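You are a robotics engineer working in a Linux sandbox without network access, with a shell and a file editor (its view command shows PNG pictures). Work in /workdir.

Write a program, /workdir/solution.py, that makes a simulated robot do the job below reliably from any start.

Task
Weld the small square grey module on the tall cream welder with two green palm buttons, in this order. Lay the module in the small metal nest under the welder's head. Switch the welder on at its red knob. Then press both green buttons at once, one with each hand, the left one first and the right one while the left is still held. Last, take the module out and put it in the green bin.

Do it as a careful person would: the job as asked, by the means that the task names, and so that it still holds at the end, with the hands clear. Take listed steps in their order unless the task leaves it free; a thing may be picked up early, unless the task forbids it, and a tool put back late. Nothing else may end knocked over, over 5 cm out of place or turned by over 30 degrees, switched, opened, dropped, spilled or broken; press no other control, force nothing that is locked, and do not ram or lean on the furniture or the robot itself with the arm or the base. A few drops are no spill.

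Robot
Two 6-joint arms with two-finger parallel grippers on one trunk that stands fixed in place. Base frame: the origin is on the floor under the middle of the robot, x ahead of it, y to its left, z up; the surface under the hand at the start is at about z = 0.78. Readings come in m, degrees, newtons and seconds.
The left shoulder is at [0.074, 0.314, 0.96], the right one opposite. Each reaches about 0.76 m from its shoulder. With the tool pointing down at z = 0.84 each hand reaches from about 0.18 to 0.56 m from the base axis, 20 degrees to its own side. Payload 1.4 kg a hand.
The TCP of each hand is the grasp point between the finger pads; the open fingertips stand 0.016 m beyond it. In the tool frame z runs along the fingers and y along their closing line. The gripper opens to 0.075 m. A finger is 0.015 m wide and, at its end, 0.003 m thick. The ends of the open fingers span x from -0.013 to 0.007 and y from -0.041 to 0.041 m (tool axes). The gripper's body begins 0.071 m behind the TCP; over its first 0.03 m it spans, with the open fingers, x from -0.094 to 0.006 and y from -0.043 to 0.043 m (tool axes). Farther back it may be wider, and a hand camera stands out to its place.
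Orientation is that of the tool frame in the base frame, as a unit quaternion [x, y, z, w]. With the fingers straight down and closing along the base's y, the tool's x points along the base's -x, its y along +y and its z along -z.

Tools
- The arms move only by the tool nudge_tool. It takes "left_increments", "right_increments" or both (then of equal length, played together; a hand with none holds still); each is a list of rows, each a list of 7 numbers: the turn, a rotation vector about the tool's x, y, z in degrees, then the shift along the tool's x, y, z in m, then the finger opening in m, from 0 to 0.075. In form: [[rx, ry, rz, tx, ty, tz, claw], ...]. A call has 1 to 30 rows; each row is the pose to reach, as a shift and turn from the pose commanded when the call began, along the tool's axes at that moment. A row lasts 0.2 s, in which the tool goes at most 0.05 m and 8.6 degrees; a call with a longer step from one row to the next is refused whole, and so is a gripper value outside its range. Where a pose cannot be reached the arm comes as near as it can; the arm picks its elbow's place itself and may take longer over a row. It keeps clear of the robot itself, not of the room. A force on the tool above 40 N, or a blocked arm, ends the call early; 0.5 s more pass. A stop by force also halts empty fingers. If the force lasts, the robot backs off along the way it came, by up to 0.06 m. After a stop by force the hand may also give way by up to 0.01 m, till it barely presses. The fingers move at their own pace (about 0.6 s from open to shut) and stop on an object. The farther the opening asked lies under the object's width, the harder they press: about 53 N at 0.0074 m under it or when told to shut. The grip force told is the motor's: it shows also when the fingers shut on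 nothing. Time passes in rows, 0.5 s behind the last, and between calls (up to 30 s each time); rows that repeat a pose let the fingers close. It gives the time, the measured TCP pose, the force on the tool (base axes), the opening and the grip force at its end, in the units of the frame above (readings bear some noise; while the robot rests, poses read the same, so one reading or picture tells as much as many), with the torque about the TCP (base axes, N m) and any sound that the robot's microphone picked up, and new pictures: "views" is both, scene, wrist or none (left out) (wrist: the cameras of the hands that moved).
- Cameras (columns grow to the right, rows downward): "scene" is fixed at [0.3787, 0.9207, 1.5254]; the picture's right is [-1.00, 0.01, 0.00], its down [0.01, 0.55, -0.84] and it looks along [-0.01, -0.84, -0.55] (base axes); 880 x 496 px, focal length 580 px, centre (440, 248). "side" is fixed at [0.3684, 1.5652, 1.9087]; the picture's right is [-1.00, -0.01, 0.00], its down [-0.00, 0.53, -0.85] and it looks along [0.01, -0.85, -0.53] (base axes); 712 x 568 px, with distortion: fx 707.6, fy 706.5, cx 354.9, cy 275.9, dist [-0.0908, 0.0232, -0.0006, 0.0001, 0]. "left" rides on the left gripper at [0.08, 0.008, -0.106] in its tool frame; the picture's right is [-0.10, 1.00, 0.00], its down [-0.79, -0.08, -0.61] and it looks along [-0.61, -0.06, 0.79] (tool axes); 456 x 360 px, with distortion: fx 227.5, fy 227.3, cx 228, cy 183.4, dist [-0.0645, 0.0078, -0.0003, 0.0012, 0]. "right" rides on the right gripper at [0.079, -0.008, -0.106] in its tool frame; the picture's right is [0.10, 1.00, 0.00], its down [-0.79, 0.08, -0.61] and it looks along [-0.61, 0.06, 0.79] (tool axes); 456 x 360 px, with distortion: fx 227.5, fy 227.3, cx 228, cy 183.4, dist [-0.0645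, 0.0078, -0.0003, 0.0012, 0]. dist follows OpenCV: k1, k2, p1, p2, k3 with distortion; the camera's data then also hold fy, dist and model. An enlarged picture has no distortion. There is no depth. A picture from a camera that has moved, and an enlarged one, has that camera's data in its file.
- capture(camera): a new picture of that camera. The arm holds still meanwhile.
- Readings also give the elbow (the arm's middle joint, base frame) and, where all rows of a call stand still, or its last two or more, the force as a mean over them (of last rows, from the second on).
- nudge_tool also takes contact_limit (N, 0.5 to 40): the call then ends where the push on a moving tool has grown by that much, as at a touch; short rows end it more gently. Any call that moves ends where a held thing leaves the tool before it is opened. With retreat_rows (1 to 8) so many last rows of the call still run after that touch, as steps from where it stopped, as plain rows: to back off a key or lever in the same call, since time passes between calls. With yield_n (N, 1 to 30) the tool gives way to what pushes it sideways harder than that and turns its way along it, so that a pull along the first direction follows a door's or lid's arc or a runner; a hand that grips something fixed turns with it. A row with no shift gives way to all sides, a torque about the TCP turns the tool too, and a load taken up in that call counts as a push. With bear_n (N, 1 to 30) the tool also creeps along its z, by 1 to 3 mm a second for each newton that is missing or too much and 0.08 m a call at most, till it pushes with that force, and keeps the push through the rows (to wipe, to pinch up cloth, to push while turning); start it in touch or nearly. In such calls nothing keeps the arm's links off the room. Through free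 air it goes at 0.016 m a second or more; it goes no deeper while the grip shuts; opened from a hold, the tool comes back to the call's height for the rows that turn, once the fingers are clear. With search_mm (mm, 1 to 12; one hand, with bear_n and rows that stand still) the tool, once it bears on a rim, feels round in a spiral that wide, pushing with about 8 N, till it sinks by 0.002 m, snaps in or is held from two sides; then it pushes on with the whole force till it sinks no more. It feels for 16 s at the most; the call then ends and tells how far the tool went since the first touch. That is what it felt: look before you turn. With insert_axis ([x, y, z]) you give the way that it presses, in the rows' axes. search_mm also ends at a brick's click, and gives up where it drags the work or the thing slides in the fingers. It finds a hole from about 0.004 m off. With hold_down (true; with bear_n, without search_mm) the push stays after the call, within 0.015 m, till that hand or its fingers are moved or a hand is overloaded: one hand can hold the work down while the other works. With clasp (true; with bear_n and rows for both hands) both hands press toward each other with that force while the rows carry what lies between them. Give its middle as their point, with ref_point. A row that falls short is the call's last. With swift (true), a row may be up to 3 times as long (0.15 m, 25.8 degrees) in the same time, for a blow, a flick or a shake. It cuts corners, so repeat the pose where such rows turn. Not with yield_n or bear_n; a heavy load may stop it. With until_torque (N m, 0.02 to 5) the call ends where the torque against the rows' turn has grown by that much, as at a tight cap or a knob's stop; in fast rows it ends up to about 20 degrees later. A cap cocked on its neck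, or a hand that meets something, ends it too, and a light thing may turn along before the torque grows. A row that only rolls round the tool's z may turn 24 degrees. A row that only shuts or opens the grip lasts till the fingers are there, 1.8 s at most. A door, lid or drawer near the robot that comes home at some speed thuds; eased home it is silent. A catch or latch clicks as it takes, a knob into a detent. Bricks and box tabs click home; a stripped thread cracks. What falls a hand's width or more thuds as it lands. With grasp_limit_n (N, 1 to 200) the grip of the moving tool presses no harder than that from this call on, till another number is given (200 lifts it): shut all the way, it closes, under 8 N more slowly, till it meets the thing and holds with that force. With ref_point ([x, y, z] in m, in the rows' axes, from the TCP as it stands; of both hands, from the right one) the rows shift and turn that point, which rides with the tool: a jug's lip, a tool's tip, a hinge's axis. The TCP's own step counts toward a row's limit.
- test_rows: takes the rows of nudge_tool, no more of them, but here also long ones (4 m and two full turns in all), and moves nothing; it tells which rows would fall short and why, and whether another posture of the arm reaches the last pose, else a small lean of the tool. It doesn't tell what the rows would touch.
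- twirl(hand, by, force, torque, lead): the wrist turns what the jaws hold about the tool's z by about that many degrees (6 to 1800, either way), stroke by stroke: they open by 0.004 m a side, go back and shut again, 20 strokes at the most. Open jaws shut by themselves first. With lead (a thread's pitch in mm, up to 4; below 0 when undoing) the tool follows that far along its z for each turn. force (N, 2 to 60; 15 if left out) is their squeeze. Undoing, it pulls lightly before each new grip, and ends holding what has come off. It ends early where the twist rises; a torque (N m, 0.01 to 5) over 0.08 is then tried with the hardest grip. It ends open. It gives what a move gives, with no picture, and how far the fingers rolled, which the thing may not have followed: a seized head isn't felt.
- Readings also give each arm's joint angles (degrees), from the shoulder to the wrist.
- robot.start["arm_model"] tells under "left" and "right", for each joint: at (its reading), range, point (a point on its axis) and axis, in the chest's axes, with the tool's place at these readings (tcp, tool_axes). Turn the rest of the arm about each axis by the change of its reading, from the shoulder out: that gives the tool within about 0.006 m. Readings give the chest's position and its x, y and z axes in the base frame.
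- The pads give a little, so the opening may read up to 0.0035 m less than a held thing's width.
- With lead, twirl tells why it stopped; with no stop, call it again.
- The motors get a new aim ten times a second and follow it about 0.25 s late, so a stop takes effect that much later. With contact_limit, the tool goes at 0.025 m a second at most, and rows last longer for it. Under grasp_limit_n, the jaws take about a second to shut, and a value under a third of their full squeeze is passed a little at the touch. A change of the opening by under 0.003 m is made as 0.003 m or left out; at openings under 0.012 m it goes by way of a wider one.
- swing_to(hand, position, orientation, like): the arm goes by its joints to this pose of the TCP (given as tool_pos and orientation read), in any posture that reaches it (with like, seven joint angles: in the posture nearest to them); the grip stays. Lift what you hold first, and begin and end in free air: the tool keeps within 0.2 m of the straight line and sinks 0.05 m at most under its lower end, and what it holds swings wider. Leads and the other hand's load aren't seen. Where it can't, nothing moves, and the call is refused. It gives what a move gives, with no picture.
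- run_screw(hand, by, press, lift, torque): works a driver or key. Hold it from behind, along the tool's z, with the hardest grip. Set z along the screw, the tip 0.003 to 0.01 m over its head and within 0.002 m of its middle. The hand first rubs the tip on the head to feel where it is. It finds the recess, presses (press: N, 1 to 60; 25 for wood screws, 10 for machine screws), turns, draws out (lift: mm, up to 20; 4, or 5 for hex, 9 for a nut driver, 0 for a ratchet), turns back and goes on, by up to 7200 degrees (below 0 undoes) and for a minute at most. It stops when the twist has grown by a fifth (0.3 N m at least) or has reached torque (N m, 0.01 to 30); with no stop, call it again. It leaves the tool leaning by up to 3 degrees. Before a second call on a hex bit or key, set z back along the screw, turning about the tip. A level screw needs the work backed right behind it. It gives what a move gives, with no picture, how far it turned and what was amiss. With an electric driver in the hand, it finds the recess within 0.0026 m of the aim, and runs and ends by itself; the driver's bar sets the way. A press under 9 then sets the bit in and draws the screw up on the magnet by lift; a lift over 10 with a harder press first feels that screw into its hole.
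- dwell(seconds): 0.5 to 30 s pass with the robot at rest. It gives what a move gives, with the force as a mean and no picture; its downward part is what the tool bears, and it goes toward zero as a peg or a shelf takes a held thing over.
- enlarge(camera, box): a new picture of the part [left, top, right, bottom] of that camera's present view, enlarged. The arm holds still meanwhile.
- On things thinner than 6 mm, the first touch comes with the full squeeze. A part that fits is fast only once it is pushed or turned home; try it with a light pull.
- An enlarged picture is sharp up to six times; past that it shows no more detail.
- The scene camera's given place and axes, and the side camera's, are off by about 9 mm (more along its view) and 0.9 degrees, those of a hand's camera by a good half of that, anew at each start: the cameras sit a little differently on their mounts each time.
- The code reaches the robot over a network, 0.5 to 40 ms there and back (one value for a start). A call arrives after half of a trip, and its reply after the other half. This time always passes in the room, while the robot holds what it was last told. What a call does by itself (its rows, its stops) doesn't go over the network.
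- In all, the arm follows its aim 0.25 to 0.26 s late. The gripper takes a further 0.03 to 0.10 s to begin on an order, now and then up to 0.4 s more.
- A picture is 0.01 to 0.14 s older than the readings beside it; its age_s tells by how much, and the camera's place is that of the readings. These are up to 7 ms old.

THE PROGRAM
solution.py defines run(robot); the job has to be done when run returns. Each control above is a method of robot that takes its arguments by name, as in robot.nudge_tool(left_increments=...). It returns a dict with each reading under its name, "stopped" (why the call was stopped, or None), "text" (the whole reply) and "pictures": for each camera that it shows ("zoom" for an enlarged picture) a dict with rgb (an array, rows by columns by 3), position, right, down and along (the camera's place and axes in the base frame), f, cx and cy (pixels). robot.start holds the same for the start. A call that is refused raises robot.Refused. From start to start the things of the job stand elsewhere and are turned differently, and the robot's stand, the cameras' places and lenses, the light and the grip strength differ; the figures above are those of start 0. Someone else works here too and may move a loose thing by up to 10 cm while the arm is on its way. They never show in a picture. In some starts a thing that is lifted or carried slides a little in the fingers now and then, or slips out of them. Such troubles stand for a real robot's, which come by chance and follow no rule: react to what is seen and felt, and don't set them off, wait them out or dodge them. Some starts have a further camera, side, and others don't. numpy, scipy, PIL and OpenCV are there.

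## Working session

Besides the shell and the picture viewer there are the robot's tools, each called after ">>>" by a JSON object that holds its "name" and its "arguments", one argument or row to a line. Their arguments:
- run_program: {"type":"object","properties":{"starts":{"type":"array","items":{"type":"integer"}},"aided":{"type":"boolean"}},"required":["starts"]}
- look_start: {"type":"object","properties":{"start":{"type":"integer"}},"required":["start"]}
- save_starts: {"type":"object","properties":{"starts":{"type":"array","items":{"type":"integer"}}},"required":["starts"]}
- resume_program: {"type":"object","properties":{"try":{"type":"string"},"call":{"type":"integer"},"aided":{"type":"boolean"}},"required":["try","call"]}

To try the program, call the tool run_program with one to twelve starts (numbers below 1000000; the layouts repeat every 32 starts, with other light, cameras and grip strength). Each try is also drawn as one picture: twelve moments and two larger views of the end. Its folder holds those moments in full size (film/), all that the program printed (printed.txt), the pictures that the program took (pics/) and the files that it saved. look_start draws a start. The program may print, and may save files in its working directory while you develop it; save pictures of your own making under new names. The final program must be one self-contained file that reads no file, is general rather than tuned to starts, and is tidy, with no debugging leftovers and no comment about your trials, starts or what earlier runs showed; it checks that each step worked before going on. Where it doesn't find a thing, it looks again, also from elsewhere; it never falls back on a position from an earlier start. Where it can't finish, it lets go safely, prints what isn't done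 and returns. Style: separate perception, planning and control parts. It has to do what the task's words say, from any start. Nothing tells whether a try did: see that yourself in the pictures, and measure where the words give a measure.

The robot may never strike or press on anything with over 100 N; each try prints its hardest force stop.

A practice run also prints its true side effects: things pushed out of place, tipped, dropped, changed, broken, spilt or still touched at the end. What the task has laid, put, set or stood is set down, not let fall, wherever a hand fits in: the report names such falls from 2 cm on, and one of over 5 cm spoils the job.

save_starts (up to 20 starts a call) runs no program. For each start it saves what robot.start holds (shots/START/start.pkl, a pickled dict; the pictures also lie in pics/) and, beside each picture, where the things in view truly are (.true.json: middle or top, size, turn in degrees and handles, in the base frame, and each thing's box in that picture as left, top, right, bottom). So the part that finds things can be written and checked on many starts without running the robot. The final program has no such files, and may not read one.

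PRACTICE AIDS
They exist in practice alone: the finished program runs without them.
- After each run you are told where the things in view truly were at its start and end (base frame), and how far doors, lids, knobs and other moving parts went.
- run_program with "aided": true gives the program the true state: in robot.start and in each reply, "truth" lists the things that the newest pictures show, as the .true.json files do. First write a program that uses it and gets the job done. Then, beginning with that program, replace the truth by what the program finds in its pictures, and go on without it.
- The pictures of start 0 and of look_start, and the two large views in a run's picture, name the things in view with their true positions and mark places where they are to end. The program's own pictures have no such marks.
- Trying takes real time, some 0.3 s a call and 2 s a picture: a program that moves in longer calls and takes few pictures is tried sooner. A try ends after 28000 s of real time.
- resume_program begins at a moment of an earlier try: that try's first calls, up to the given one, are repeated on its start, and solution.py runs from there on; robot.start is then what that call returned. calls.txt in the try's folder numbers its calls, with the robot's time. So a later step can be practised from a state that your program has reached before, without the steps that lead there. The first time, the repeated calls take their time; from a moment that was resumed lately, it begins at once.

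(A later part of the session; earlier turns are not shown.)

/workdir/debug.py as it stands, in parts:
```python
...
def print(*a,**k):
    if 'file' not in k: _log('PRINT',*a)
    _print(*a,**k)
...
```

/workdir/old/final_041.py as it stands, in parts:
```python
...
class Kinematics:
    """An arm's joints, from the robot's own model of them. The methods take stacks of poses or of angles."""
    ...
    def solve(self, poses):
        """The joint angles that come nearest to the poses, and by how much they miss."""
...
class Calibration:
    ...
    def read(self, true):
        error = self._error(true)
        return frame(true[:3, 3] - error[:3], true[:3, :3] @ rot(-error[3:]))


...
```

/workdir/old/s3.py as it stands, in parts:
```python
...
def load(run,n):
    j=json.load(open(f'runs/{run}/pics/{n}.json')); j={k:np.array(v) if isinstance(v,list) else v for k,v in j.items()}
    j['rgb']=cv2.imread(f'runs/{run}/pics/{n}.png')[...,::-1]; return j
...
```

```bash
cd /workdir && cat src/e_kin.py; sed -n 1,182p src/b_model.py
```

```text
# ---------------------------------------------------------------- planning: what the arms can reach

LIMIT_MARGIN = np.radians(4)
ELBOW, STRAIGHT_ELBOW, LEAST_ELBOW = 2, np.radians(15), np.radians(28)


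class Kinematics:
    """An arm's joints, from the robot's own model of them. The methods take stacks of poses or of angles."""

    def __init__(self, model, chest):
        self.used = [index for index, axis in enumerate(model["axis"]) if np.any(axis)]
        self.rest = np.radians(model["at"])[self.used]
        self.low, self.high = np.radians(model["range"])[self.used].T
        self.low[ELBOW] = STRAIGHT_ELBOW
        self.points = apply(chest, np.array(model["point"])[self.used])
        axes = np.array(model["axis"])[self.used] @ chest[:3, :3].T
        self.axes = axes / np.linalg.norm(axes, axis=1, keepdims=True)
        self.tool = chest @ frame(model["tcp"], Rotation.from_matrix(np.transpose(model["tool_axes"])).as_matrix())

    def forward(self, joints):
        """The tool's positions, rotations and Jacobians, and the places of the joints."""
        turn, shift, axes, origins = np.tile(np.eye(3), (len(joints), 1, 1)), np.zeros((len(joints), 3)), [], []
        for point, axis, angle in zip(self.points, self.axes, (joints - self.rest).T):
            axes.append(turn @ axis)
            origins.append(turn @ point + shift)
            turn = turn @ Rotation.from_rotvec(np.outer(angle, axis)).as_matrix()
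            shift = origins[-1] - turn @ point
        position = turn @ self.tool[:3, 3] + shift
        columns = [np.c_[np.cross(axis, position - origin), axis] for axis, origin in zip(axes, origins)]
        return position, turn @ self.tool[:3, :3], np.stack(columns, -1), np.stack(origins, 1)

    def solve(self, poses):
        """The joint angles that come nearest to the poses, and by how much they miss."""
        poses = np.asarray(poses)
        joints = np.tile(self.rest, (len(poses), 1))
        scale = np.repeat([1.0, 0.2], 3)
        for _ in range(30):
            position, rotation, jacobian, _ = self.forward(joints)
            miss = np.c_[poses[:, :3, 3] - position, rotvec(poses[:, :3, :3] @ rotation.transpose(0, 2, 1))] * scale
            if np.abs(miss).max() < 1e-5:
                break
            slope = jacobian.transpose(0, 2, 1) * scale
            step = np.linalg.solve(slope @ slope.transpose(0, 2, 1) + 5e-5 * np.eye(6), slope @ miss[..., None])[..., 0]
            step /= np.maximum(1, np.abs(step).max(axis=1, keepdims=True) / 0.35)
            joints = np.clip(joints + step, self.low, self.high)
        return joints, np.linalg.norm(miss, axis=1)

    def posture(self, poses):
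        """The angle that the tightest joint has to spare (-1 out of reach), and balls that cover wrist and forearm."""
        joints, miss = self.solve(poses)
        spare = np.minimum(joints - self.low, self.high - joints).min(axis=1) - LIMIT_MARGIN
        slack = np.where(miss < 0.001, np.minimum(spare, joints[:, ELBOW] - LEAST_ELBOW), -1.0)
        elbow, *wrist = self.forward(joints)[3][:, ELBOW:].transpose(1, 0, 2)
        return slack, np.stack([*wrist, *(wrist[0] + part * (elbow - wrist[0]) for part in (0.25, 0.5, 0.75))], 1)


class Calibration:
    """How a hand's true pose differs from its reading: a shift in the base frame and a turn in the tool's.

    The difference changes with the posture, so it is blended from the nearest places where it was seen.
    """

    def __init__(self):
        self.samples = []

    @staticmethod
    def _distance(first, second):
        return np.linalg.norm(first[:3, 3] - second[:3, 3]) + 0.1 * np.linalg.norm(first[:3, :3] - second[:3, :3])

    def add(self, read, true):
        self.samples = [sample for sample in self.samples if self._distance(sample[0], true) > 0.06]
        self.samples.append((true, np.r_[true[:3, 3] - read[:3, 3], rotvec(read[:3, :3].T @ true[:3, :3])]))

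    def _error(self, pose):
        if not self.samples:
            return np.zeros(6)
        weights = [(self._distance(place, pose) + 0.02) ** -4 for place, _ in self.samples]
        return np.average([error for _, error in self.samples], axis=0, weights=weights)

    def doubt(self, pose):
        """The standard deviations of the true pose, in metres and radians."""
        if not self.samples:
            return np.repeat([0.02, np.radians(4)], 3)
        far = min(1.0, min(self._distance(place, pose) for place, _ in self.samples) / 0.25)
        return np.repeat([0.002 + 0.002 * far, np.radians(0.5 + 0.7 * far)], 3)

    def true(self, read):
        pose = read
        for _ in range(3):
            error = self._error(pose)
            pose = frame(read[:3, 3] + error[:3], read[:3, :3] @ rot(error[3:]))
        return pose

    def read(self, true):
        error = self._error(true)
        return frame(true[:3, 3] - error[:3], true[:3, :3] @ rot(-error[3:]))


# ---------------------------------------------------------------- shapes of the things and of the hand
# The welder's frame has its origin in the middle of the nest's top, with x away from the robot.
# The module's and the bin's frames are upright and lie in the middle of the ground that they stand on.
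# The module's stance is the angle by which it is tipped about y: on edge, its label looks along x.

TABLE_Z = 0.78
NEST_HEIGHT = 0.045
BASE_HEIGHT = 0.03
BASE_BOX = ((-0.083, 0.168), (-0.145, 0.145), (-NEST_HEIGHT, BASE_HEIGHT - NEST_HEIGHT))
NEST_BOX = ((-0.041, 0.041), (-0.041, 0.041), (BASE_HEIGHT - NEST_HEIGHT, 0))
BUTTONS = {"left": np.array([-0.05, 0.115, 0.009]), "right": np.array([-0.05, -0.115, 0.009])}
KNOB = np.array([-0.066, 0.0, 0.245])
KNOB_ON = 90.0
LAMP, DISPLAY = np.array([-0.042, 0.0, 0.3413]), np.array([-0.0422, 0.0, 0.3902])
MODULE_HALF, MODULE_TOP = 0.026, 0.0185
FACE_UP, ON_EDGE, FACE_DOWN = 0, 90, 180
TOPPLING_ANGLE = 69
BIN_HALF, BIN_MOUTH, BIN_FLOOR = (0.1042, 0.08), (0.097, 0.0721), (0.0896, 0.0645)
BIN_TOP, BIN_FLOOR_Z = 0.06, 0.004
CLUTTER_TOP = 0.022
WIDE_OPEN = 0.075
FINGERTIP = np.array([0.005, 0.0, 0.016])
HAND_BOXES = [((-0.13, 0.01), (-0.07, 0.07), (-0.28, 0.02)), ((0, 0.11), (-0.025, 0.025), (-0.14, -0.095))]

GREEN = (-0.5, 1.0, -0.5)
PALE = (0.5, -1.0, 0.5)
RED = (1.0, -0.6, -0.4)
GLOW = (2.0, -1.0, 0.0)
DARK = (-0.3, -0.4, -0.3)
BRIGHT = (0.3, 0.4, 0.3)
GREY = (0.8, -1.0, 0.2)
DEEP_GREEN = (0.0, 0.9, -0.9)


class Part:
    """A convex piece of a thing, and how its edge shows: the colour mix that is higher inside it.

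    A part with no colour only hides others. only picks the outline points to use and most limits their number;
    facing keeps the side of a level outline that is near to the camera (1) or far from it (-1).
    An unsigned edge may step either way, and a part that doesn't hide is only an outline.
    """

    def __init__(self, corners, colour=None, signed=True, only=None, most=90, facing=0, hides=True):
        self.corners, self.colour, self.signed = corners, colour, signed
        self.only, self.most, self.facing = only, most, facing
        solid = np.linalg.matrix_rank(corners - corners[0], tol=1e-6) == 3
        self.planes = planes_of(corners) if solid and hides else None


def knob_parts(angle):
    turn = frame((0, 0, KNOB[2]), rot([np.radians(angle), 0, 0]))
    disc = lathe((0, 0, 0), [(0.0177, -0.0427), (0.0177, -0.0411)], axis=0)
    bar = box((KNOB[0], -0.0427), (-0.0058, 0.0058), (-0.0185, 0.0185))
    return [Part(apply(turn, disc), RED, only=lambda spots: np.abs(apply(inverse(turn), spots)[:, 1]) > 0.008),
            Part(apply(turn, bar))]


def welder_parts(knob_angle, from_low):
    """The nest's shiny sides mirror the base, and seen from low down a button's rim is lost against its stem."""
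    dome = [(0.0193, -0.0068), (0.0193, 0.0011), (0.016, 0.0052), (0.0073, 0.0088), (0.001, 0.0091)]
    wide, narrow = (-0.0412, 0.0412), (-0.0385, 0.0385)
    bevel = np.vstack([box(wide, narrow, (-0.0027,)), box(narrow, wide, (-0.0027,)), box(narrow, narrow, (0,))])
    plate = np.vstack([bevel, bevel * [1, 1, 0] - [0, 0, 0.015]])
    rim = (lambda spots: spots[:, 2] > -0.0065) if from_low else None
    return [*(Part(lathe(top * [1, 1, 0], dome, sides=16), GREEN, only=rim) for top in BUTTONS.values()),
            *(Part(box((-0.0135, 0.0197), (side * 0.0336, side * 0.0394), (0, 0.0023)), DARK) for side in (1, -1)),
            Part(box((0.0337, 0.0394), (-0.0196, 0.0196), (0, 0.0023)), DARK),
            Part(plate, BRIGHT, signed=False, only=lambda spots: spots[:, 2] > -0.014, most=150),
            Part(bevel, BRIGHT, signed=False, most=150, facing=1, hides=False),
            Part(lathe((0, 0, 0), [(0.0239, 0.0742), (0.0115, 0.1026)]), BRIGHT, signed=False),
            Part(lathe((0, 0, 0), [(0.0236, 0.1119), (0.0236, 0.1274)]), DARK),
            Part(lathe((0, 0, 0), [(0.02, 0.1274), (0.02, 0.19)]), BRIGHT, signed=False,
                 only=lambda spots: np.abs(spots[:, 2] - 0.155) < 0.02),
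            Part(lathe(LAMP, [(0.0052, 0), (0.0042, -0.0022)], axis=0, sides=12), GREEN),
            Part(DISPLAY + box((0, 0.003), (-0.03, 0.03), (-0.0143, 0.0143)), DARK),
            Part(box((-0.038, 0.165), (-0.037, 0.037), (0.185, 0.44))),
            Part(box(BASE_BOX[0], BASE_BOX[1], (-NEST_HEIGHT, -0.0155))),
            *knob_parts(knob_angle)]


def tipped(angle):
    """The module's own frame when it is tipped about y so far, placed so that it comes to rest over the origin."""
    flat, turn = box(*[(-MODULE_HALF, MODULE_HALF)] * 2, (0, MODULE_TOP)), rot([0, np.radians(angle), 0])
    corners = flat @ turn.T
    lowest = np.argmin(corners[:, 2])
    shift = flat[lowest, 0] - corners[lowest, 0] if abs(angle) < TOPPLING_ANGLE else -corners[:, 0].mean()
    return frame([shift, 0, -corners[lowest, 2]], turn)


@functools.cache
def module_parts(angle):
    """Body, top and label of the module, tipped by angle."""
    body, top = (apply(tipped(angle), slab(MODULE_HALF, MODULE_HALF, 0.0034, zs))
                 for zs in ((0, MODULE_TOP), (MODULE_TOP,)))
    label = apply(tipped(angle), slab(0.0122, 0.0092, 0.0015, (MODULE_TOP + 0.002,)))
    return [Part(body, BRIGHT, signed=False, most=160), Part(top, BRIGHT, signed=False, most=120), Part(label, BRIGHT)]


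@functools.cache
def bin_parts():
    """The walls show greener than the table, the rim and the floor."""
    body = Part(np.vstack([slab(0.099, 0.076, 0.012, (BIN_TOP - 0.004,)), slab(0.087, 0.067, 0.008, (0,))]), GREEN,
                only=lambda spots: spots[:, 2] < 0.045, most=160, hides=False)
    posts = [np.array([[*BIN_MOUTH, BIN_TOP - 0.001], [*np.add(BIN_FLOOR, 0.002), 0]]) * [x, y, 1]
             for x, y in ((1, 1), (1, -1), (-1, -1), (-1, 1))]
    walls = [np.vstack([posts[index - 1], post]) for index, post in enumerate(posts)]
    return [body, *(Part(np.vstack([wall, wall * [1.005, 1.005, 1]])) for wall in walls),
            Part(slab(*BIN_HALF, 0.014, (BIN_TOP,)), PALE, most=160, facing=1),
            Part(slab(*BIN_MOUTH, 0.01, (BIN_TOP,)), GREEN, most=160, facing=-1),
            Part(slab(*BIN_FLOOR, 0.006, (BIN_FLOOR_Z,)), PALE, most=160, facing=-1)]


def finger_parts(width):
    parts = []
    for side in (1, -1):
        def finger(*rings):
            return np.array([[x, side * (width / 2 + y), z] for ring in rings for x, y, z in ring])

        tip = [(0.0057, 0, 0.016), (0.0057, 0.0028, 0.016), (-0.006, 0, 0.0153), (-0.006, 0.0028, 0.0153)]
        kink = [(0.006, 0, -0.0106), (0.006, 0.0073, -0.0106), (-0.026, 0, -0.0106), (-0.026, 0.005, -0.0106)]
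        root = [(0.0055, 0.002, -0.058), (0.0055, 0.0275, -0.058), (-0.0542, 0.0034, -0.036), (-0.0542, 0.008, -0.036)]

        def clear_of_body(spots):
            outer = (np.abs(spots[:, 1]) > width / 2 + 0.008) & (spots[:, 2] > -0.05) & (spots[:, 0] > 0)
            return (spots[:, 2] < -0.012) & ((spots[:, 2] > -0.033) | outer)

        parts += [Part(finger(tip, kink), DARK, only=lambda spots: spots[:, 2] > -0.004),
                  Part(finger(kink, root), DARK, only=clear_of_body)]
    return parts


def gripper_solids(width):
    """The fingers and the gripper's body as convex solids in the tool's frame."""
    section = ((0.006, 0.016, 0.003), (-0.007, 0.016, 0.003), (0.006, -0.062, 0.03), (-0.094, -0.06, 0.02))
    fingers = [np.array([[x, side * (width / 2 + y), z] for x, z, thick in section for y in (0, thick)])
               for side in (1, -1)]
    return [*fingers, box((-0.094, 0.008), (-0.045, 0.045), (-0.11, -0.064))]


def camera_solids():
    """The hand's camera and its stalk as convex solids in the tool's frame."""
    housing = box((-0.013, 0.013), (-0.021, 0.021), (-0.013, 0.013))
    return [box((-0.015, 0.08), (-0.012, 0.012), (-0.123, -0.108)),
            apply(frame((0.089, 0, -0.118), rot([0, -0.66, 0])), housing)]


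def module_box(stance):
    """The room that the module takes up, as (xs, ys, zs)."""
    half, top = (MODULE_TOP / 2, 2 * MODULE_HALF) if stance == ON_EDGE else (MODULE_HALF, MODULE_TOP)
    return (-half, half), (-MODULE_HALF, MODULE_HALF), (0, top)


def module_solid(stance):
    return box(*module_box(stance))


def welder_boxes():
    """The room that the welder takes up."""
    feet = [((x - 0.013, x + 0.013), (side * 0.145, side * 0.173), (-NEST_HEIGHT, 0.002 - NEST_HEIGHT))
            for x in (-0.02, 0.115) for side in (1, -1)]
    buttons = [((x - 0.018, x + 0.018), (y - 0.018, y + 0.018), (-0.015, z)) for x, y, z in BUTTONS.values()]
    return [BASE_BOX, NEST_BOX, *feet, *buttons,
            ((0.05, 0.168), (-0.03, 0.03), (-0.015, 0.185)),
            *(((-x, x), (-y, y), (0.074, 0.185)) for x, y in ((0.0235, 0.008), (0.017, 0.017), (0.008, 0.0235))),
            ((-0.029, 0.0), (-0.006, 0.006), (0.112, 0.128)),
            ((-0.041, 0.168), (-0.04, 0.04), (0.185, 0.6)),
            ((-0.02, 0.06), (-0.06, 0.0), (0.2, 0.3)),
            ((KNOB[0], -0.041), (-0.017, 0.017), (KNOB[2] - 0.017, KNOB[2] + 0.017))]


def bin_boxes():
    """The bin's floor, and its flaring walls in three bands."""
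    (long, wide), boxes = BIN_HALF, []
    for band in range(3):
        inner = BIN_FLOOR + np.subtract(BIN_MOUTH, BIN_FLOOR) * (band + 0.5) / 3
        zs = (band * BIN_TOP / 3, (band + 1) * BIN_TOP / 3)
        for side in (1, -1):
            boxes += [((side * inner[0], side * long), (-wide, wide), zs),
                      ((-long, long), (side * inner[1], side * wide), zs)]
    return [((-long, long), (-wide, wide), (0, BIN_FLOOR_Z)), *boxes]
```

```bash
cd /workdir && cat > t57.py <<'E'
import sys,pickle,numpy as np
np.set_printoptions(precision=1,suppress=True,linewidth=220)
exec(open('old/final_041.py').read())
moves,plays,arms=pickle.load(open(f'runs/{sys.argv[1]}/moves.pkl','rb'))
side=sys.argv[2]; t0,t1=map(float,sys.argv[3:5])
arm=Kinematics.__new__(Kinematics); arm.__dict__=arms[side]
print(np.degrees(arm.low),np.degrees(arm.high))
for p in plays:
    if p['side']==side and t0<=p['t']<=t1:
        q,_=arm.solve([p['real'],p['read']]); q=np.degrees(q)
        print(f"{p['t']:.0f}",'<'.join(p['who'][:2]).ljust(18),len(p['aims']),'pos',p['read'][:3,3]*1e3,'aim-read',(p['real'][:3,3]-p['read'][:3,3])*1e3,'dq',q[0]-q[1],'q',np.array(p['joints'])[arm.used],'F',np.array(p['force']))
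E
python3 t57.py 042_start153 right 236 362
```

```text
[-148.  -88.   15.  -88.    2. -118.] [173. 118. 175.  88. 178. 118.]
237 move<_p            22 pos [511.1 -86.9 827.2] aim-read [-0.3 -2.1 -7.2] dq [-0.3  0.7  0.4 -0.7 -0.3 -0.5] q [25.2 49.2 69.  44.2 96.  24.1] F [-4.8 -1.5  2.2]
240 move<_p            1 pos [511.3 -94.6 829. ] aim-read [ 1.3 -2.6 -3.2] dq [-0.3  0.7 -0.5  0.2  0.1 -0.3] q [25.2 50.  67.  46.9 98.1 23.1] F [-6.7 -2.4 -0.1]
242 feel<_f            7 pos [511.5 -94.8 812.9] aim-read [-0.4 -3.1 -8.6] dq [-0.3  1.   0.1 -0.4  0.1 -0.2] q [25.2 51.  69.1 43.7 98.1 23.1] F [-1.   0.5  0.8]
244 feel<_f            7 pos [511.7 -95.3 794.7] aim-read [-0.8 -2.1 -8.7] dq [-0.1  1.1 -0.1 -0.3  0.2  0.2] q [25.1 52.4 70.8 40.5 98.  23.3] F [1.  0.2 1.6]
245 set_opening<_s     3 pos [511.  -95.2 791.4] aim-read [-0.1 -2.2 -5.4] dq [-0.2  0.6  0.2 -0.4  0.1 -0.1] q [25.1 53.  70.4 40.9 98.1 23.5] F [-5.7 -2.8  1. ]
247 move<_p            4 pos [509.4 -96.4 827. ] aim-read [ 4.9  0.9 10.9] dq [-0.1 -0.9 -0.8  0.3  0.2 -0.2] q [25.1 50.3 66.8 47.6 97.9 23.2] F [ 6.7  3.1 -2.8]
250 move<_p            14 pos [ 580.6 -274.9  864. ] aim-read [ 5.5 -1.4  3.8] dq [-0.2 -0.5  0.3 -1.3 -0.2 -0.1] q [  2.8  60.3  39.6  67.7 100.3  41.8] F [ 1.2 -0.5  1. ]
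254 move<_p            3 pos [ 578.9 -293.8  863.1] aim-read [ 6.2 -2.  12. ] dq [-0.3 -0.5 -1.7  0.3 -0.2 -0.2] q [ 0.8 56.2 47.7 61.8 99.9 40. ] F [ 3.3  0.8 -1.8]
258 move<_p            4 pos [ 596.9 -299.4  877.8] aim-read [-1.5 -1.8 -7.3] dq [-0.4  0.9 -0.1  0.1 -0.6 -0.3] q [ 0.  59.9 37.8 64.1 96.2 25.2] F [6.2 0.2 1.9]
261 move<_p            5 pos [ 543.3 -300.3  913.9] aim-read [ 2.6 -0.8 14.7] dq [-0.2 -0.9 -1.6  1.1 -0.3  0. ] q [-0.2 42.4 61.1 59.3 95.8 24.8] F [-0.5  0.9 -3.1]
266 move<_p            5 pos [ 494.9 -300.3  968.4] aim-read [-3.5 -2.5  4.3] dq [-0.2 -1.2  0.8  0.   0.2 -0.1] q [-0.2 29.6 69.4 63.8 95.9 24.8] F [6.2 0.7 0.5]
269 relax<park         1 pos [ 494.4 -300.1  967.9] aim-read [ 0.5 -1.   5.3] dq [-0.1 -0.6 -0.2  0.   0.   0.1] q [-0.2 29.5 69.5 63.8 95.9 24.8] F [-0.6 -0.5 -1.8]
270 relax<park         1 pos [ 494.3 -299.8  968. ] aim-read [ 0.6 -1.   5.2] dq [-0.1 -0.6 -0.2 -0.   0.   0.2] q [-0.1 29.6 69.5 63.9 95.9 24.8] F [-3.6 -0.2 -3.1]
273 move<_p            16 pos [510.5 -92.7 831.9] aim-read [-0.4 -1.3 -6.1] dq [-0.   0.9 -0.4  0.1  0.2 -0.2] q [25.4 49.3 67.7 46.3 98.1 22.9] F [2.  1.5 1.9]
274 move<_p            1 pos [510.1 -95.1 828.5] aim-read [ 1.8 -0.8 -1.4] dq [-0.2  0.4 -0.5  0.  -0.1 -0.3] q [25.2 50.  67.  47.1 97.9 22.9] F [-11.1  -4.7  -0.3]
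276 feel<_f            8 pos [509.4 -95.4 809.8] aim-read [-0.6 -1.5 -7.2] dq [-0.1  0.8  0.1 -0.5 -0.1 -0.3] q [25.2 50.7 70.3 42.7 97.9 22.9] F [1.5 2.3 1.4]
278 feel<_f            9 pos [507.7 -94.6 791.3] aim-read [ -1.6  -0.  -10.2] dq [ 0.1  1.   0.6 -1.2  0.  -0.1] q [25.3 52.  72.2 39.6 97.8 22.6] F [-1.1 -0.3  4.1]
279 relax<release      1 pos [507.5 -94.6 791.6] aim-read [ 1.4  0.3 -0.2] dq [ 0.   0.1 -0.1 -0.3  0.1 -0.1] q [25.3 52.1 72.1 39.8 97.8 22.6] F [-1.3 -0.8 -0.7]
281 set_opening<_s     3 pos [508.  -94.1 791.8] aim-read [ 0.9 -0.2 -0.4] dq [-0.   0.1  0.  -0.3  0.  -0.1] q [25.4 52.  72.2 39.5 97.8 22.6] F [ 0.6 -0.2  0.3]
282 move<_p            4 pos [507.7 -94.2 822.1] aim-read [3.7 1.  9.7] dq [-0.  -0.6 -1.1  0.8  0.2  0.3] q [25.3 49.6 69.4 44.9 97.8 22.8] F [-0.8 -1.6 -2.2]
283 correct<_cor       2 pos [508.4 -94.3 827.9] aim-read [3.  0.6 9.2] dq [-0.  -0.9 -0.4  0.2  0.2  0.2] q [25.4 49.7 67.8 46.7 98.1 23. ] F [-0.1 -0.8 -2.6]
284 set_opening<_s     3 pos [508.6 -95.  828.2] aim-read [2.8 1.3 8.9] dq [ 0.  -0.9 -0.4  0.2  0.2  0.3] q [25.3 49.7 67.8 46.6 98.  22.9] F [ 1.  1. -2.]
285 relax<let_go       1 pos [508.8 -94.8 828.7] aim-read [2.  0.3 2.1] dq [-0.1 -0.1 -0.3 -0.1  0.   0.1] q [25.3 49.7 67.7 46.7 98.1 22.9] F [ 4.5  2.4 -1.2]
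286 set_opening<_s     3 pos [508.7 -94.7 828.5] aim-read [2.1 0.2 2.3] dq [-0.1 -0.2 -0.1 -0.2  0.1  0.1] q [25.3 49.7 67.7 46.8 98.1 22.9] F [-0.4  0.1 -0.3]
287 let_go<bring       1 pos [506.5 -95.  832.5] aim-read [ 4.2  0.5 10.3] dq [-0.1 -0.8 -0.8  0.5  0.1  0.1] q [25.4 49.7 66.7 48.5 98.1 22.9] F [ 1.3  0.1 -3.9]
290 move<_p            16 pos [ 308.  -410.4  982.3] aim-read [-0.9  0.3  5.3] dq [-0.3 -0.4 -0.8  1.  -0.5 -0.3] q [-22.9   1.9 101.2  69.7  85.5 -24. ] F [-0.2  0.9 -2.9]
318 move<_p            22 pos [508.3 -94.6 829.8] aim-read [-0.3 -0.9 -6.7] dq [ 0.1  1.  -0.3 -0.   0.5 -0.2] q [ 26.1  44.   78.5  35.9 100.4  23.1] F [0.4 0.3 1.9]
320 move<_p            1 pos [508.8 -95.4 826.3] aim-read [-1.3  0.8 -5.1] dq [ 0.3  0.8 -0.3  0.1  0.5 -0.3] q [ 26.2  44.4  78.7  35.5 100.7  22.7] F [3.3 1.6 0.9]
322 feel<_f            7 pos [507.8 -94.6 809.4] aim-read [-1.9 -0.3 -7.3] dq [ 0.3  0.8  0.2 -0.3  0.5 -0.3] q [ 26.3  46.   80.   32.8 100.8  22.5] F [2.5 0.2 2.8]
324 feel<_f            7 pos [506.7 -94.7 791.5] aim-read [-1.2 -0.7 -7.5] dq [ 0.2  1.1 -0.2 -0.1  0.6 -0.3] q [ 26.4  47.5  81.6  29.8 100.8  22.5] F [ 0.5 -0.3  1.2]
326 set_opening<_s     3 pos [507.1 -94.9 789.9] aim-read [-1.6 -0.5 -5.9] dq [ 0.2  0.8 -0.1 -0.1  0.4 -0.1] q [ 26.4  47.7  81.6  29.6 100.9  22.4] F [-1.7 -0.1  1.4]
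327 move<_p            4 pos [505.1 -95.7 825.4] aim-read [ 4.3  2.6 11.1] dq [ 0.1 -1.1 -0.4 -0.   0.2  0.4] q [ 26.4  44.9  77.9  37.1 100.9  22.4] F [-4.2 -3.2 -2.6]
331 move<_p            16 pos [ 602.2 -298.5  864.7] aim-read [ 4.7 -1.1  3.9] dq [-0.1 -0.6  0.6 -1.4 -0.  -0.2] q [  1.5  60.4  39.8  62.1 103.6  38.3] F [-5.4  0.5 -1.1]
335 move<_p            1 pos [ 598.8 -297.9  871.2] aim-read [3.9 1.6 5.2] dq [ 0.2  0.2 -1.3  0.3  0.2  0.2] q [  1.7  55.2  48.6  56.5 104.5  39.8] F [-10.7  -1.   -2. ]
337 move<_p            2 pos [ 608.9 -294.2  864.2] aim-read [5.6 3.1 3.7] dq [ 0.3 -0.2 -0.2 -1.1 -0.   0.1] q [  2.   63.7  33.6  65.  104.1  39.9] F [ 3.1 -0.2  1.2]
338 correct<_cor       2 pos [ 619.  -293.6  873.4] aim-read [-1.2  1.4  0.7] dq [ 0.2 -0.1  0.1  0.2  0.2 -0.2] q [  2.1  62.3  34.9  61.9 104.3  39.6] F [12.   0.6  0.3]
340 correct<_cor       3 pos [ 608.3 -294.2  863.4] aim-read [2.2 1.3 3.7] dq [ 0.2  0.5 -1.7  0.8  0.1 -0. ] q [  2.1  61.9  37.4  62.4 104.3  39.4] F [8.4 0.6 0.1]
340 correct<_cor       2 pos [ 614.1 -294.3  870.9] aim-read [ 0.   1.4 -0. ] dq [ 0.2 -0.1  0.2 -0.1  0.2  0.3] q [  2.1  63.4  33.   64.4 104.3  39.5] F [ 4.2 -0.5  0.8]
341 correct<_cor       1 pos [ 613.8 -294.5  868.6] aim-read [0.9 1.8 3.2] dq [ 0.2 -0.2 -0.3  0.2  0.2  0.5] q [  2.   62.3  35.6  62.5 104.3  39.5] F [12.   0.9  1.5]
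343 feel<_f            8 pos [ 618.8 -294.   860.8] aim-read [-0.   0.5 -4. ] dq [ 0.1  0.1  0.7 -0.7  0.2  0.2] q [  2.1  60.7  41.   57.  104.6  39.8] F [-3.8 -1.2  0. ]
344 relax<park         1 pos [ 620.3 -294.9  861.4] aim-read [2.9 1.6 3.1] dq [ 0.3 -0.2 -0.1 -0.5  0.4  0.1] q [  2.   60.8  40.7  56.9 104.5  39.7] F [11.7  0.6  1.5]
345 move<_p            1 pos [ 620.7 -295.3  867. ] aim-read [4.4 2.2 2.6] dq [ 0.2  2.9 -6.   2.5  0.1  0.2] q [  2.   71.   18.9  71.3 104.6  39.7] F [-5.8  0.2  0.3]
346 relax<park         1 pos [ 625.5 -294.5  869.8] aim-read [-0.3  0.3  2.1] dq [ 0.  -0.7  1.  -0.4  0.   0.1] q [  2.1  72.8  14.7  72.5 104.7  39.7] F [ 0.9 -0.8 -1.8]
349 move<_p            16 pos [ 499.1 -105.6  820.1] aim-read [12.4 11.4  2.7] dq [ 0.2  1.  -1.9 -1.7 -1.   0.3] q [ 26.1  44.1  80.3  36.4 102.1  21.8] F [-10.2  -5.6   0. ]
350 move<_p            2 pos [514.4 -92.2 827.1] aim-read [3.7 9.9 3.1] dq [ 0.5  0.1 -0.6 -1.1 -0.9  0.5] q [ 26.5  45.3  77.   35.6 101.4  22.6] F [-8.3 -6.7 -0.9]
351 correct<_cor       2 pos [511.1 -89.2 827.2] aim-read [-0.2  6.4  5.7] dq [ 0.3 -0.7 -0.  -0.2 -0.8  0.4] q [ 26.7  45.   77.6  35.5 100.9  22.7] F [ 4.5  2.4 -1.5]
352 correct<_cor       2 pos [507.1 -90.6 824.8] aim-read [1.1 2.8 6.7] dq [ 0.  -0.7 -0.2  0.2 -0.5  0.2] q [ 26.7  44.8  78.4  35.6 100.6  22.9] F [ 6.7  2.8 -2. ]
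354 feel<_f            7 pos [513.1 -90.2 813.8] aim-read [-1.6  1.6 -9.9] dq [ 0.1  1.2  0.1 -0.7 -0.4  0. ] q [ 26.6  45.6  79.9  31.5 101.1  22.8] F [-3.5 -0.4  1.9]
357 feel<_f            11 pos [515.9 -90.3 798.7] aim-read [ -5.9   2.1 -15.3] dq [ 0.2  1.5  0.6 -0.9 -0.9  0.3] q [ 26.5  47.   81.5  27.9 101.1  22.4] F [-5.5 -4.   5.5]
358 relax<release      1 pos [517.5 -89.7 800.4] aim-read [4.6 6.1 2.6] dq [ 0.2 -0.1 -0.1 -1.4 -0.6  0.1] q [ 26.5  47.1  80.8  28.4 101.2  22.5] F [-1.7 -1.  -0.2]
359 set_opening<_s     3 pos [518.6 -89.8 800.7] aim-read [3.5 6.2 2.3] dq [ 0.3  0.  -0.3 -1.  -0.4  0.4] q [ 26.4  47.   80.9  28.  101.1  22.4] F [-0.1 -1.   1.2]
360 move<_p            4 pos [520.6 -85.  833.2] aim-read [ 2.5  2.9 10.2] dq [ 0.1 -1.  -0.4  0.2 -0.2  0.2] q [ 26.5  46.4  73.7  37.4 100.4  22.7] F [-5.3 -3.5 -2. ]
362 correct<_cor       3 pos [516.2 -88.5 835.7] aim-read [-0.  -1.1  6.1] dq [-0.  -0.8  0.1  0.4  0.3  0.1] q [ 26.5  45.9  73.7  38.8 100.5  22.4] F [-0.8 -1.7 -1.3]
```

```bash
cd /workdir && cat > t58.py <<'E'
import sys,pickle,glob,numpy as np
np.set_printoptions(precision=1,suppress=True,linewidth=220)
exec(open('old/final_041.py').read())
rows=[]
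for f in sorted(glob.glob('runs/0[34]*/moves.pkl')):
    try: moves,plays,arms=pickle.load(open(f,'rb'))
    except Exception: continue
    mp=[p for p in plays if p['who'][0]=='move']
    if len(mp)<len(moves): continue
    # pair by order: last play of each move
    prev={}
    for p in plays:
        s=p['side']; arm=Kinematics.__new__(Kinematics); arm.__dict__=arms[s]
        drift=None
        if s in prev and prev[s]['who'][0]=='move':
            drift=np.linalg.norm(p['r0'][:3,3]-prev[s]['read'][:3,3])
            q=np.array(prev[s]['joints'])[arm.used]
            if drift>0:
                qs=np.degrees(arm.solve(prev[s]['aims'])[0]); 
                sp=np.abs(np.diff(qs,axis=0)).max(axis=1) if len(qs)>1 else np.array([0.])
                rows.append((q[2],drift*1e3,sp[-2:].max(),sp.max(),prev[s]['held'],f.split('/')[1],prev[s]['who'][2:4]))
        prev[s]=p
R=np.array([r[:5] for r in rows],float); print(len(R))
for lo,hi in ((0,35),(35,40),(40,45),(45,50),(50,55),(55,60),(60,70),(70,90),(90,180)):
    m=(R[:,0]>=lo)&(R[:,0]<hi)
    if m.any(): print(lo,hi,m.sum(),'drift after move pct50/90/max',np.percentile(R[m,1],[50,90,100]),'end speed',np.percentile(R[m,2],[50,90,100]),'top speed',np.percentile(R[m,3],[50,90,100]))
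for r in rows:
    if r[0]<45: print(np.array(r[:4]),*r[4:])
E
python3 t58.py | head -70
```

```text
847
35 40 16 drift after move pct50/90/max [2.3 4.9 5. ] end speed [ 5.7  9.3 10.6] top speed [10.  13.  14.4]
40 45 22 drift after move pct50/90/max [0.5 3.5 5.6] end speed [5.3 8.4 9. ] top speed [ 9.  10.1 13.5]
45 50 22 drift after move pct50/90/max [0.2 2.5 6.6] end speed [4.5 8.  8.1] top speed [ 8.1  9.4 15.7]
50 55 15 drift after move pct50/90/max [0.2 0.3 0.3] end speed [3.2 4.  6. ] top speed [6.7 8.1 9.3]
55 60 31 drift after move pct50/90/max [0.2 0.7 1.4] end speed [3.8 6.7 7. ] top speed [ 8.7 11.3 38.2]
60 70 100 drift after move pct50/90/max [0.2 1.2 5. ] end speed [2.8 4.7 6.5] top speed [ 6.6 10.  21.7]
70 90 221 drift after move pct50/90/max [0.2 0.6 3.1] end speed [1.7 3.3 6.1] top speed [ 4.8  9.  17.3]
90 180 420 drift after move pct50/90/max [0.1 0.6 3.6] end speed [1.8 5.7 7.3] top speed [ 5.8  9.1 13.4]
[37.2  2.3  5.6 10. ] False 031_start24 ['visit', 'survey_at']
[40.3  0.4  5.3  9.8] False 031_start24 ['visit', 'survey_at']
[40.4  3.5  4.4  8.8] False 032_start25 ['visit', 'survey_at']
[35.   4.8  6.7 10.9] False 033_start25 ['visit', 'inspect_module']
[36.8  3.3  9.6  9.6] True 033_start25 ['go', 'over_bin']
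[38.8  2.3  3.   5.9] True 033_start25 ['go', 'over_bin']
[41.5  1.8  8.3  8.3] True 033_start25 ['go', 'over_bin']
[43.   1.1  8.   8. ] True 033_start25 ['go', 'over_bin']
[43.5  5.6  8.5  8.5] True 033_start25 ['go', 'over_bin']
[44.3  3.6  8.1  8.1] True 033_start25 ['go', 'over_bin']
[43.8  3.2  8.1  8.1] True 033_start25 ['go', 'over_bin']
[41.   2.6  8.4  8.4] True 033_start25 ['go', 'over_bin']
[42.3  0.6  9.   9. ] True 033_start25 ['go', 'over_bin']
[43.1  3.5  8.3  8.3] True 033_start25 ['go', 'over_bin']
[35.6  0.8  6.2 10.8] False 034_start21 ['visit', 'inspect_module']
[37.5  0.3  5.8 10.2] False 034_start24 ['visit', 'survey_at']
[40.6  0.3  5.3 10.1] False 035_start43 ['go', 'poise']
[37.6  0.1 10.6 10.6] True 035_start43 ['go', 'over_bin']
[44.9  0.2  4.9  9.6] False 035_start48 ['go', 'poise']
[43.   0.4  6.7 12.5] True 035_start48 ['go', 'over_bin']
[35.7  2.9  9.  14.4] True 035_start48 ['go', 'over_bin']
[39.1  0.1  2.7  5.3] False 035_start48 ['visit', 'inspect_module']
[43.8  0.2  4.4  8.9] False 035_start51 ['go', 'poise']
[44.3  0.7  3.8  6. ] False 035_start58 ['visit', 'inspect_module']
[41.4  0.2  5.   9.3] False 035_start59 ['visit', 'survey_at']
[43.   0.2  5.3  9.9] False 035_start63 ['go', 'poise']
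[43.5  0.1  2.7  9. ] False 037_start100 ['visit', '<genexpr>']
[42.5  0.8  7.5 13.5] True 037_start104 ['go', 'over_bin']
[40.9  0.2  3.   6.7] False 039_start137 ['visit', 'inspect_bin']
[39.2  0.1  3.2  9.1] False 039_start137 ['visit', '<genexpr>']
[40.7  0.2  5.1  9.7] False 039_start142 ['go', 'poise']
[39.1  1.   1.7  4. ] False 040_start138 ['visit', '<genexpr>']
[39.1  0.5  5.3 10.1] False 040_start140 ['visit', '<genexpr>']
[36.9  3.6  5.2  9.6] False 042_start153 ['visit', 'survey_at']
[44.7  0.4  4.6  9.1] False 042_start153 ['go', 'poise']
[39.6  5.   7.5 13.2] True 042_start153 ['go', 'over_bin']
[37.8  3.6  2.4  4.9] True 042_start153 ['go', 'over_bin']
[39.8  4.9  7.1 12.7] True 042_start153 ['go', 'over_bin']
```

```bash
cd /workdir && cat src/d_find.py && sed -n 150,252p src/c_fit.py
```

```text
# ---------------------------------------------------------------- perception: finding the things

WORKSPACE = ((0.4, 0.9), (-0.45, 0.45))
TABLE_PATCH = ((-0.26, 0.22), (-0.75, 0.62))
CELL = 0.002
BIN_REACH = 0.12
GOOD_FIT = 0.5


@dataclass
class Sight:
    """What a camera saw from one place: a picture and maybe an enlarged part of it."""
    views: list
    camera: np.ndarray
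    blockers: tuple = ()

    def in_camera(self, pose):
        return inverse(self.camera) @ pose

    def without(self, solids, pose, margin):
        """The same sight, leaving out whatever these solids at pose cover."""
        return Sight(self.views, self.camera, self.blockers + blockers_of(solids, self.in_camera(pose), margin))


def grid(xs, ys, z, pitch):
    x, y = np.meshgrid(np.arange(*xs, pitch), np.arange(*ys, pitch), indexing="ij")
    return np.stack([x, y, np.full_like(x, z)], -1)


def peaks(score, count, spacing):
    """The places of the highest local maxima."""
    tops = np.argwhere((score == maximum_filter(score, spacing)) & (score > 0))
    chosen = []
    for top in sorted(tops, key=lambda top: -score[tuple(top)]):
        if len(chosen) < count and all(np.abs(top - other).max() > spacing / 2 for other in chosen):
            chosen.append(top)
    return [tuple(top) for top in chosen]


def blockers_of(solids, to_camera, margin):
    """Solids as they hide things from a camera, grown by margin."""
    return tuple(planes_of(apply(to_camera, corners)) - [0, 0, 0, margin] for corners in solids)


def held_to(guess, sigmas, pivot=np.eye(4)):
    """A prior that keeps a pose near guess, measuring the difference in the model's frame pivot."""
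    back = inverse(guess @ pivot)
    return lambda pose: untwist(back @ pose @ pivot) / sigmas


def fit_near(parts, sight, guess, sigmas, pivot=np.eye(4), search=0.0, play=0.0):
    """Fit parts, believed at guess in the base frame, to a sight; search is the doubt in degrees of view.

    play widens the reach of each round, for a thing so near that the errors of the lens show.
    """
    start = sight.in_camera(guess)
    prior, blockers = held_to(start, sigmas, pivot), sight.blockers
    pose = slide_onto(parts, sight.views[0], start, blockers, search) if search else start
    rough = fit_outline(parts, sight.views[:1], pose, prior, blockers, np.add((6, 4, 2.5), play))
    fit = fit_outline(parts, sight.views, rough.pose, prior, blockers, np.add((2.5, 1.5, 1.2), play))
    return Fit(sight.camera @ fit.pose, fit.support, fit.count)


def spot_welder(sights, doubts):
    """Likely places of the nest, best first, from the two green buttons and the red knob."""
    nests = grid(*WORKSPACE, TABLE_Z + NEST_HEIGHT, 0.005)
    marks = [(BUTTONS["left"] - [0, 0, 0.007], GREEN), (BUTTONS["right"] - [0, 0, 0.007], GREEN),
             (KNOB + [0.013, 0, 0], RED)]
    score = np.zeros(nests.shape[:2])
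    for sight, doubt in zip(sights, doubts):
        view, to_camera = sight.views[0], inverse(sight.camera)
        radius = 0.017 * view.focal[0] / np.linalg.norm(nests.mean(axis=(0, 1)) - sight.camera[:3, 3])
        blobs = {colour: view.channel(colour, 0.4 * radius) - view.channel(colour, 1.6 * radius)
                 for colour in (GREEN, RED)}
        blobs = {colour: np.clip(contrast - 0.03, 0, 0.25) for colour, contrast in blobs.items()}
        pixels = [view.project(apply(to_camera, nests + place)) for place, _ in marks]
        reach = np.radians(doubt) * view.focal[0]
        shifts = np.linspace(-reach, reach, 2 * int(reach / (0.7 * radius) + 1) + 1)
        best = np.zeros_like(score)
        for shift in itertools.product(shifts, shifts):
            seen = sum(map_coordinates(blobs[colour], (spots + shift).T[::-1], order=0).T
                       for spots, (_, colour) in zip(pixels, marks))
            best = np.maximum(best, seen * (1 - 0.1 * np.dot(shift, shift) / reach ** 2))
        score += best ** 2
    return [upright(nests[top], 0) for top in peaks(cv2.GaussianBlur(score, (0, 0), 1.5), 3, 17)]


class TopView:
    """A sight laid onto a level plane, on a grid in the welder's frame."""

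    def __init__(self, sight, welder, height):
        self.view, self.welder = sight.views[0], welder
        self.cells = grid(*TABLE_PATCH, height - NEST_HEIGHT, CELL)
        points = apply(sight.in_camera(welder), self.cells)
        self.pixels = self.view.project(points)
        self.seen = self.view.holds(self.pixels)
        grown = [planes - [0, 0, 0, 0.002] for planes in sight.blockers]
        self.seen[self.seen] = ~hidden_by(np.zeros(3), points[self.seen], grown)
        self.worktop = self.seen & (np.abs(self.cells[..., 0] + 0.07) < 0.09)

    def shade(self, colour):
        """A colour mix in each cell, less what is usual on the table."""
        values = self.view.sample(colour, 0.8, self.pixels)
        usual = np.median(values[self.worktop] if self.worktop.sum() > 500 else self.view.channel(colour, 0.8))
        return np.where(self.seen, values - usual, 0).astype(np.float32)

    def place(self, cell, height):
        return apply(self.welder, [*self.cells[cell][:2], height - NEST_HEIGHT])


def circle(radius):
    angles = np.radians(np.arange(0, 360, 45))
    return radius * np.c_[np.cos(angles), np.sin(angles)]


def around(shade, radius):
    """For each cell eight values on a circle round it, the lowest first."""
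    steps = np.rint(circle(radius) / CELL).astype(int)
    return np.sort([np.roll(cv2.blur(shade, (3, 3)), step, (0, 1)) for step in steps], axis=0)


def spot_module(sight, welder, height, either_side):
    """Likely places of a module that lies at this height over the table.

    It shows as a white label with grey all round or, if it may lie on either side, as a patch of its size.
    """
    top = TopView(sight, welder, height + MODULE_TOP)
    bright, grey = top.shade(BRIGHT), top.shade(GREY)
    scores = [np.minimum(cv2.blur(bright, (7, 7)) - around(bright, 0.0195)[-2], 2 * around(grey, 0.0195)[1]) - 0.15]
    if either_side:
        patch = -bright if height else grey
        scores.append(cv2.blur(around(patch, 0.018)[0] - around(patch, 0.048)[4], (5, 5)) - 0.08)
    near = (np.abs(top.cells[..., 1]) < 0.6) & (top.cells[..., 0] < 0.15) & top.seen
    return [top.place(cell, height) for score in scores for cell in peaks(score * near, 3, 25)]


def on_top(sight, module, colour, radius):
    """A colour mix at eight points round the middle of the module's top, given the module's own frame."""
    ring = np.c_[circle(radius), np.full(8, MODULE_TOP + 0.001)]
    return sight.views[0].sample(colour, 0.8, sight.views[0].project(apply(sight.in_camera(module), ring)))


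def shows_label(sight, module):
    middle, rim = (on_top(sight, module, BRIGHT, radius) for radius in (0.006, 0.0195))
    return np.percentile(middle, 70) - np.median(rim) > 0.15


def display_lit(sight, welder):
    """Whether the red figures glow on the welder's front, which they do when it is on."""
    view = sight.views[0]
    patch = DISPLAY + box((0,), np.linspace(-0.02, 0.02, 21), np.linspace(-0.008, 0.008, 9))
    figures, casing = (view.sample(GLOW, 0.8, view.project(apply(sight.in_camera(welder), spots)))
                       for spots in (patch, patch - [0, 0, 0.028]))
    return np.percentile(figures, 85) - np.median(casing) > 0.45


def spot_bin(sight, welder):
    """Likely places of the bin: large patches of a deeper green than the table's."""
    top = TopView(sight, welder, 0.5 * BIN_TOP)
    score = cv2.GaussianBlur((top.shade(GREEN) > 0.12).astype(np.float32), (0, 0), 0.07 / CELL)
    return [top.place(cell, 0) for cell in peaks(score - 0.27, 2, 60)]


def fit_lying(parts, sight, guesses, search, play=0.0):
    """The best fit of a thing that stands on a level surface, starting from each of the guesses."""
    sigmas = np.array([0.02, 0.02, 0.004, 0.02, 0.02, 0.3])
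    return max((fit_near(parts, sight, guess, sigmas, search=search, play=play) for guess in guesses), key=Fit.merit)


def fit_face_up(sight, guesses, search):
    """The module's fits, none or one, with their stances."""
    fit = fit_lying(module_parts(FACE_UP), sight, guesses, search)
    return [(fit, FACE_UP)] if fit.support > 0.62 and fit.count >= 45 and shows_label(sight, fit.pose) else []


def fit_overturned(sight, guesses, search):
    """The module's fits as lying face down or standing on edge, with these stances."""
    def facing_camera(pose):
        return pose @ upright((0, 0, 0), 180 * ((inverse(pose) @ sight.camera)[0, 3] < 0))

    def convinces(fit, own_frame):
        return fit.support > 0.7 and fit.count >= 70 and np.median(on_top(sight, own_frame, GREEN, 0.0195)) < 0.2

    flat = fit_lying(module_parts(FACE_UP)[:2], sight, guesses, max(search, 4))
    fits = [(flat, FACE_DOWN)] if convinces(flat, flat.pose) and not shows_label(sight, flat.pose) else []
    standing = fit_lying(module_parts(ON_EDGE)[:2], sight, map(facing_camera, guesses), max(search, 4))
    facing = facing_camera(standing.pose)
    if convinces(standing, facing @ tipped(ON_EDGE)):
        standing.pose = facing @ upright((0, 0, 0), 0 if shows_label(sight, facing @ tipped(ON_EDGE)) else 180)
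        fits.append((standing, ON_EDGE))
    return fits


def fit_bin(sight, guess, turns):
    """The bin's pose near guess, trying it turned by each of turns; None if it doesn't show there.

    From close by its outline changes with its place, so the ground is then searched in smaller tiles.
    """
    tiles = int(np.ceil(BIN_REACH / (0.25 * gap_between(sight.camera, guess)[0])))
    middles = np.linspace(-BIN_REACH, BIN_REACH, 2 * tiles + 1)[1::2]
    starts = [sight.in_camera(guess @ upright((x, y, 0), turn))
              for x, y, turn in itertools.product(middles, middles, turns)]
    slid = sorted((slide_along(bin_parts(), sight.views[0], start, BIN_REACH / tiles, 0.005) for start in starts),
                  key=lambda result: -result[0])
    fit = fit_lying(bin_parts(), sight, [guess, *(sight.camera @ pose for _, pose in slid[:5])], search=3, play=4)
    return upright([*fit.pose[:2, 3], TABLE_Z], yaw_of(fit.pose)) if fit.support > 0.72 and fit.count >= 70 else None


def map_table(sight, welder):
    """The table's front edge as an x of the welder's frame, which cells were seen, and which of them aren't bare."""
    top = TopView(sight, welder, 0.5 * CLUTTER_TOP)
    tint = np.hypot(cv2.blur(top.shade(GREY), (3, 3)), cv2.blur(top.shade(DEEP_GREEN), (3, 3)))
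    odd = (tint > 0.17) & top.seen
    bare = (top.seen & ~odd).sum(axis=1) > 0.5 * np.maximum(top.seen.sum(axis=1), 40)
    front = int(np.argmax(np.convolve(bare, np.ones(8), "valid") == 8))
    edge = top.cells[front, 0, 0] if front > 3 and odd[front - 3].sum() > 20 else None
    return edge, top.seen, cv2.morphologyEx(odd.astype(np.uint8), cv2.MORPH_OPEN, np.ones((3, 3))) > 0
    before, here, after = (steps[rows, best + k] for k in (-1, 0, 1))
    fine = np.clip(0.5 * (before - after) / np.minimum(before - 2 * here + after, -1e-9), -0.5, 0.5)
    weight = np.clip((peak[rows, best] - FAINT_EDGE) / (CLEAR_EDGE - FAINT_EDGE), 0, 1)
    return pixels + (offsets[best] + fine * pitch)[:, None] * outline.normals, weight


def match(outline, placings, blur, toll=0.0):
    """How well the outline lies on edges, for each of several placings of its points in the camera's frame.

    toll is taken off for each point in the picture, so that a long outline doesn't win by its length.
    """
    pixels = np.rint(outline.view.project(placings)).astype(int)
    inside = outline.view.holds(pixels)
    pixels[~inside] = 0
    score = np.zeros(len(placings))
    for index, part in enumerate(outline.parts):
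        rows = outline.owner == index
        if rows.any():
            slopes = outline.view.slopes(part.colour, blur)[pixels[:, rows, 1], pixels[:, rows, 0]]
            step = -1.4 * blur * np.sum(slopes * outline.normals[rows], axis=-1)
            step = np.clip(step, -0.05, 0.25) if part.signed else 0.5 * np.minimum(np.abs(step), 0.25)
            score += np.sum((step - toll) * inside[:, rows], axis=1)
    return score


def slide_onto(parts, view, pose, blockers, angle):
    """Turn the camera by up to angle degrees, roll it and change its distance till the outline matches best."""
    outline = outline_of(parts, view, pose, blockers, spacing=5.0)
    if len(outline.points) < 10:
        return pose
    seen = apply(pose, outline.points)
    middle = seen.mean(axis=0)
    ahead = normed(middle)
    across = normed(np.cross([0, 1, 0], ahead))
    blur = float(np.round(max(1.5, view.focal[0] * np.radians(angle) / 20), 1))
    pitch = blur / view.focal[0]
    steps = np.arange(-np.radians(angle), np.radians(angle) + pitch / 2, pitch)
    turns = np.array([a * across + b * np.cross(ahead, across) for a in steps for b in steps])
    matrices = Rotation.from_rotvec(turns).as_matrix()
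    prior = 1 - 0.15 * np.sum(turns ** 2, axis=1) / np.radians(angle) ** 2
    best = (-np.inf, pose)
    for scale, roll in itertools.product((1.0, 0.93, 1.07), (0.0, -angle / 2.5, angle / 2.5)):
        change = frame((scale - 1) * middle, rot(ahead * np.radians(roll)))
        score = prior * match(outline, apply(change, seen) @ matrices.transpose(0, 2, 1), blur)
        if score.max() > best[0]:
            best = (score.max(), frame(rotation=matrices[np.argmax(score)]) @ change @ pose)
    return best[1]


def slide_along(parts, view, pose, reach, pitch):
    """Shift a thing by up to reach on the surface that it stands on; gives the best match and the pose with it."""
    outline = outline_of(parts, view, pose, spacing=5.0, margin=-120)
    steps = np.arange(-reach, reach + pitch / 2, pitch)
    shifts = box(steps, steps, (0,)) @ pose[:3, :3].T
    blur = float(np.round(max(1.0, 0.6 * pitch * view.focal[0] / np.linalg.norm(pose[:3, 3]))))
    score = match(outline, apply(pose, outline.points) + shifts[:, None], blur, toll=0.05)
    return score.max(), shifted(pose, shifts[np.argmax(score)])


@dataclass
class Fit:
    """A fitted pose, the share of its outline's points that lie on edges, and the number of these points."""
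    pose: np.ndarray
    support: float
    count: int

    def merit(self):
        return (self.support - 0.4) * self.count


def fit_outline(parts, views, pose, prior, blockers, reaches):
    """Move pose (model to camera) till the outline lies on the edges in views, all taken from one place.

    prior(pose) gives the deviations from what is known beforehand, in standard deviations.
    reaches are the search distances of the rounds, in quarters of a degree.
    """
    support, count = 0.0, 0
    for reach in reaches:
        matches = []
        for view in views:
            outline = outline_of(parts, view, pose, blockers)
            span = max(1.5, reach * view.focal[0] * np.radians(0.25))
            blur = 0.8 if span < 3 else 1.2 if span < 10 else 2.0
            matches.append((outline, *nearest_edges(outline, pose, span, blur), span))
        weight = np.concatenate([match[2] for match in matches])
        spans = np.concatenate([np.full(len(match[2]), match[3]) for match in matches])
        if weight.sum() < 8:
            return Fit(pose, 0.0, 0)

        def misses(trial):
            gaps = [np.sum((outline.view.project(apply(trial, outline.points)) - edges) * outline.normals, axis=1)
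                    for outline, edges, _, _ in matches]
            return np.r_[np.concatenate(gaps) / EDGE_NOISE, prior(trial)]

        for _ in range(4):
            miss = misses(pose)
            slope = np.array([misses(pose @ twist(1e-5 * unit)) - miss for unit in np.eye(6)]).T / 1e-5
            gaps = miss[:len(weight)] * EDGE_NOISE
            trust = np.r_[weight / (1 + (3 * gaps / spans) ** 2), np.ones(len(miss) - len(weight))]
            pose = pose @ twist(-np.linalg.solve(slope.T @ (slope * trust[:, None]), slope.T @ (trust * miss)))
        count = len(weight)
        support = np.mean((weight > 0.15) & (np.abs(gaps) < np.maximum(0.9, 0.4 * spans)))
    return Fit(pose, float(support), count)
```

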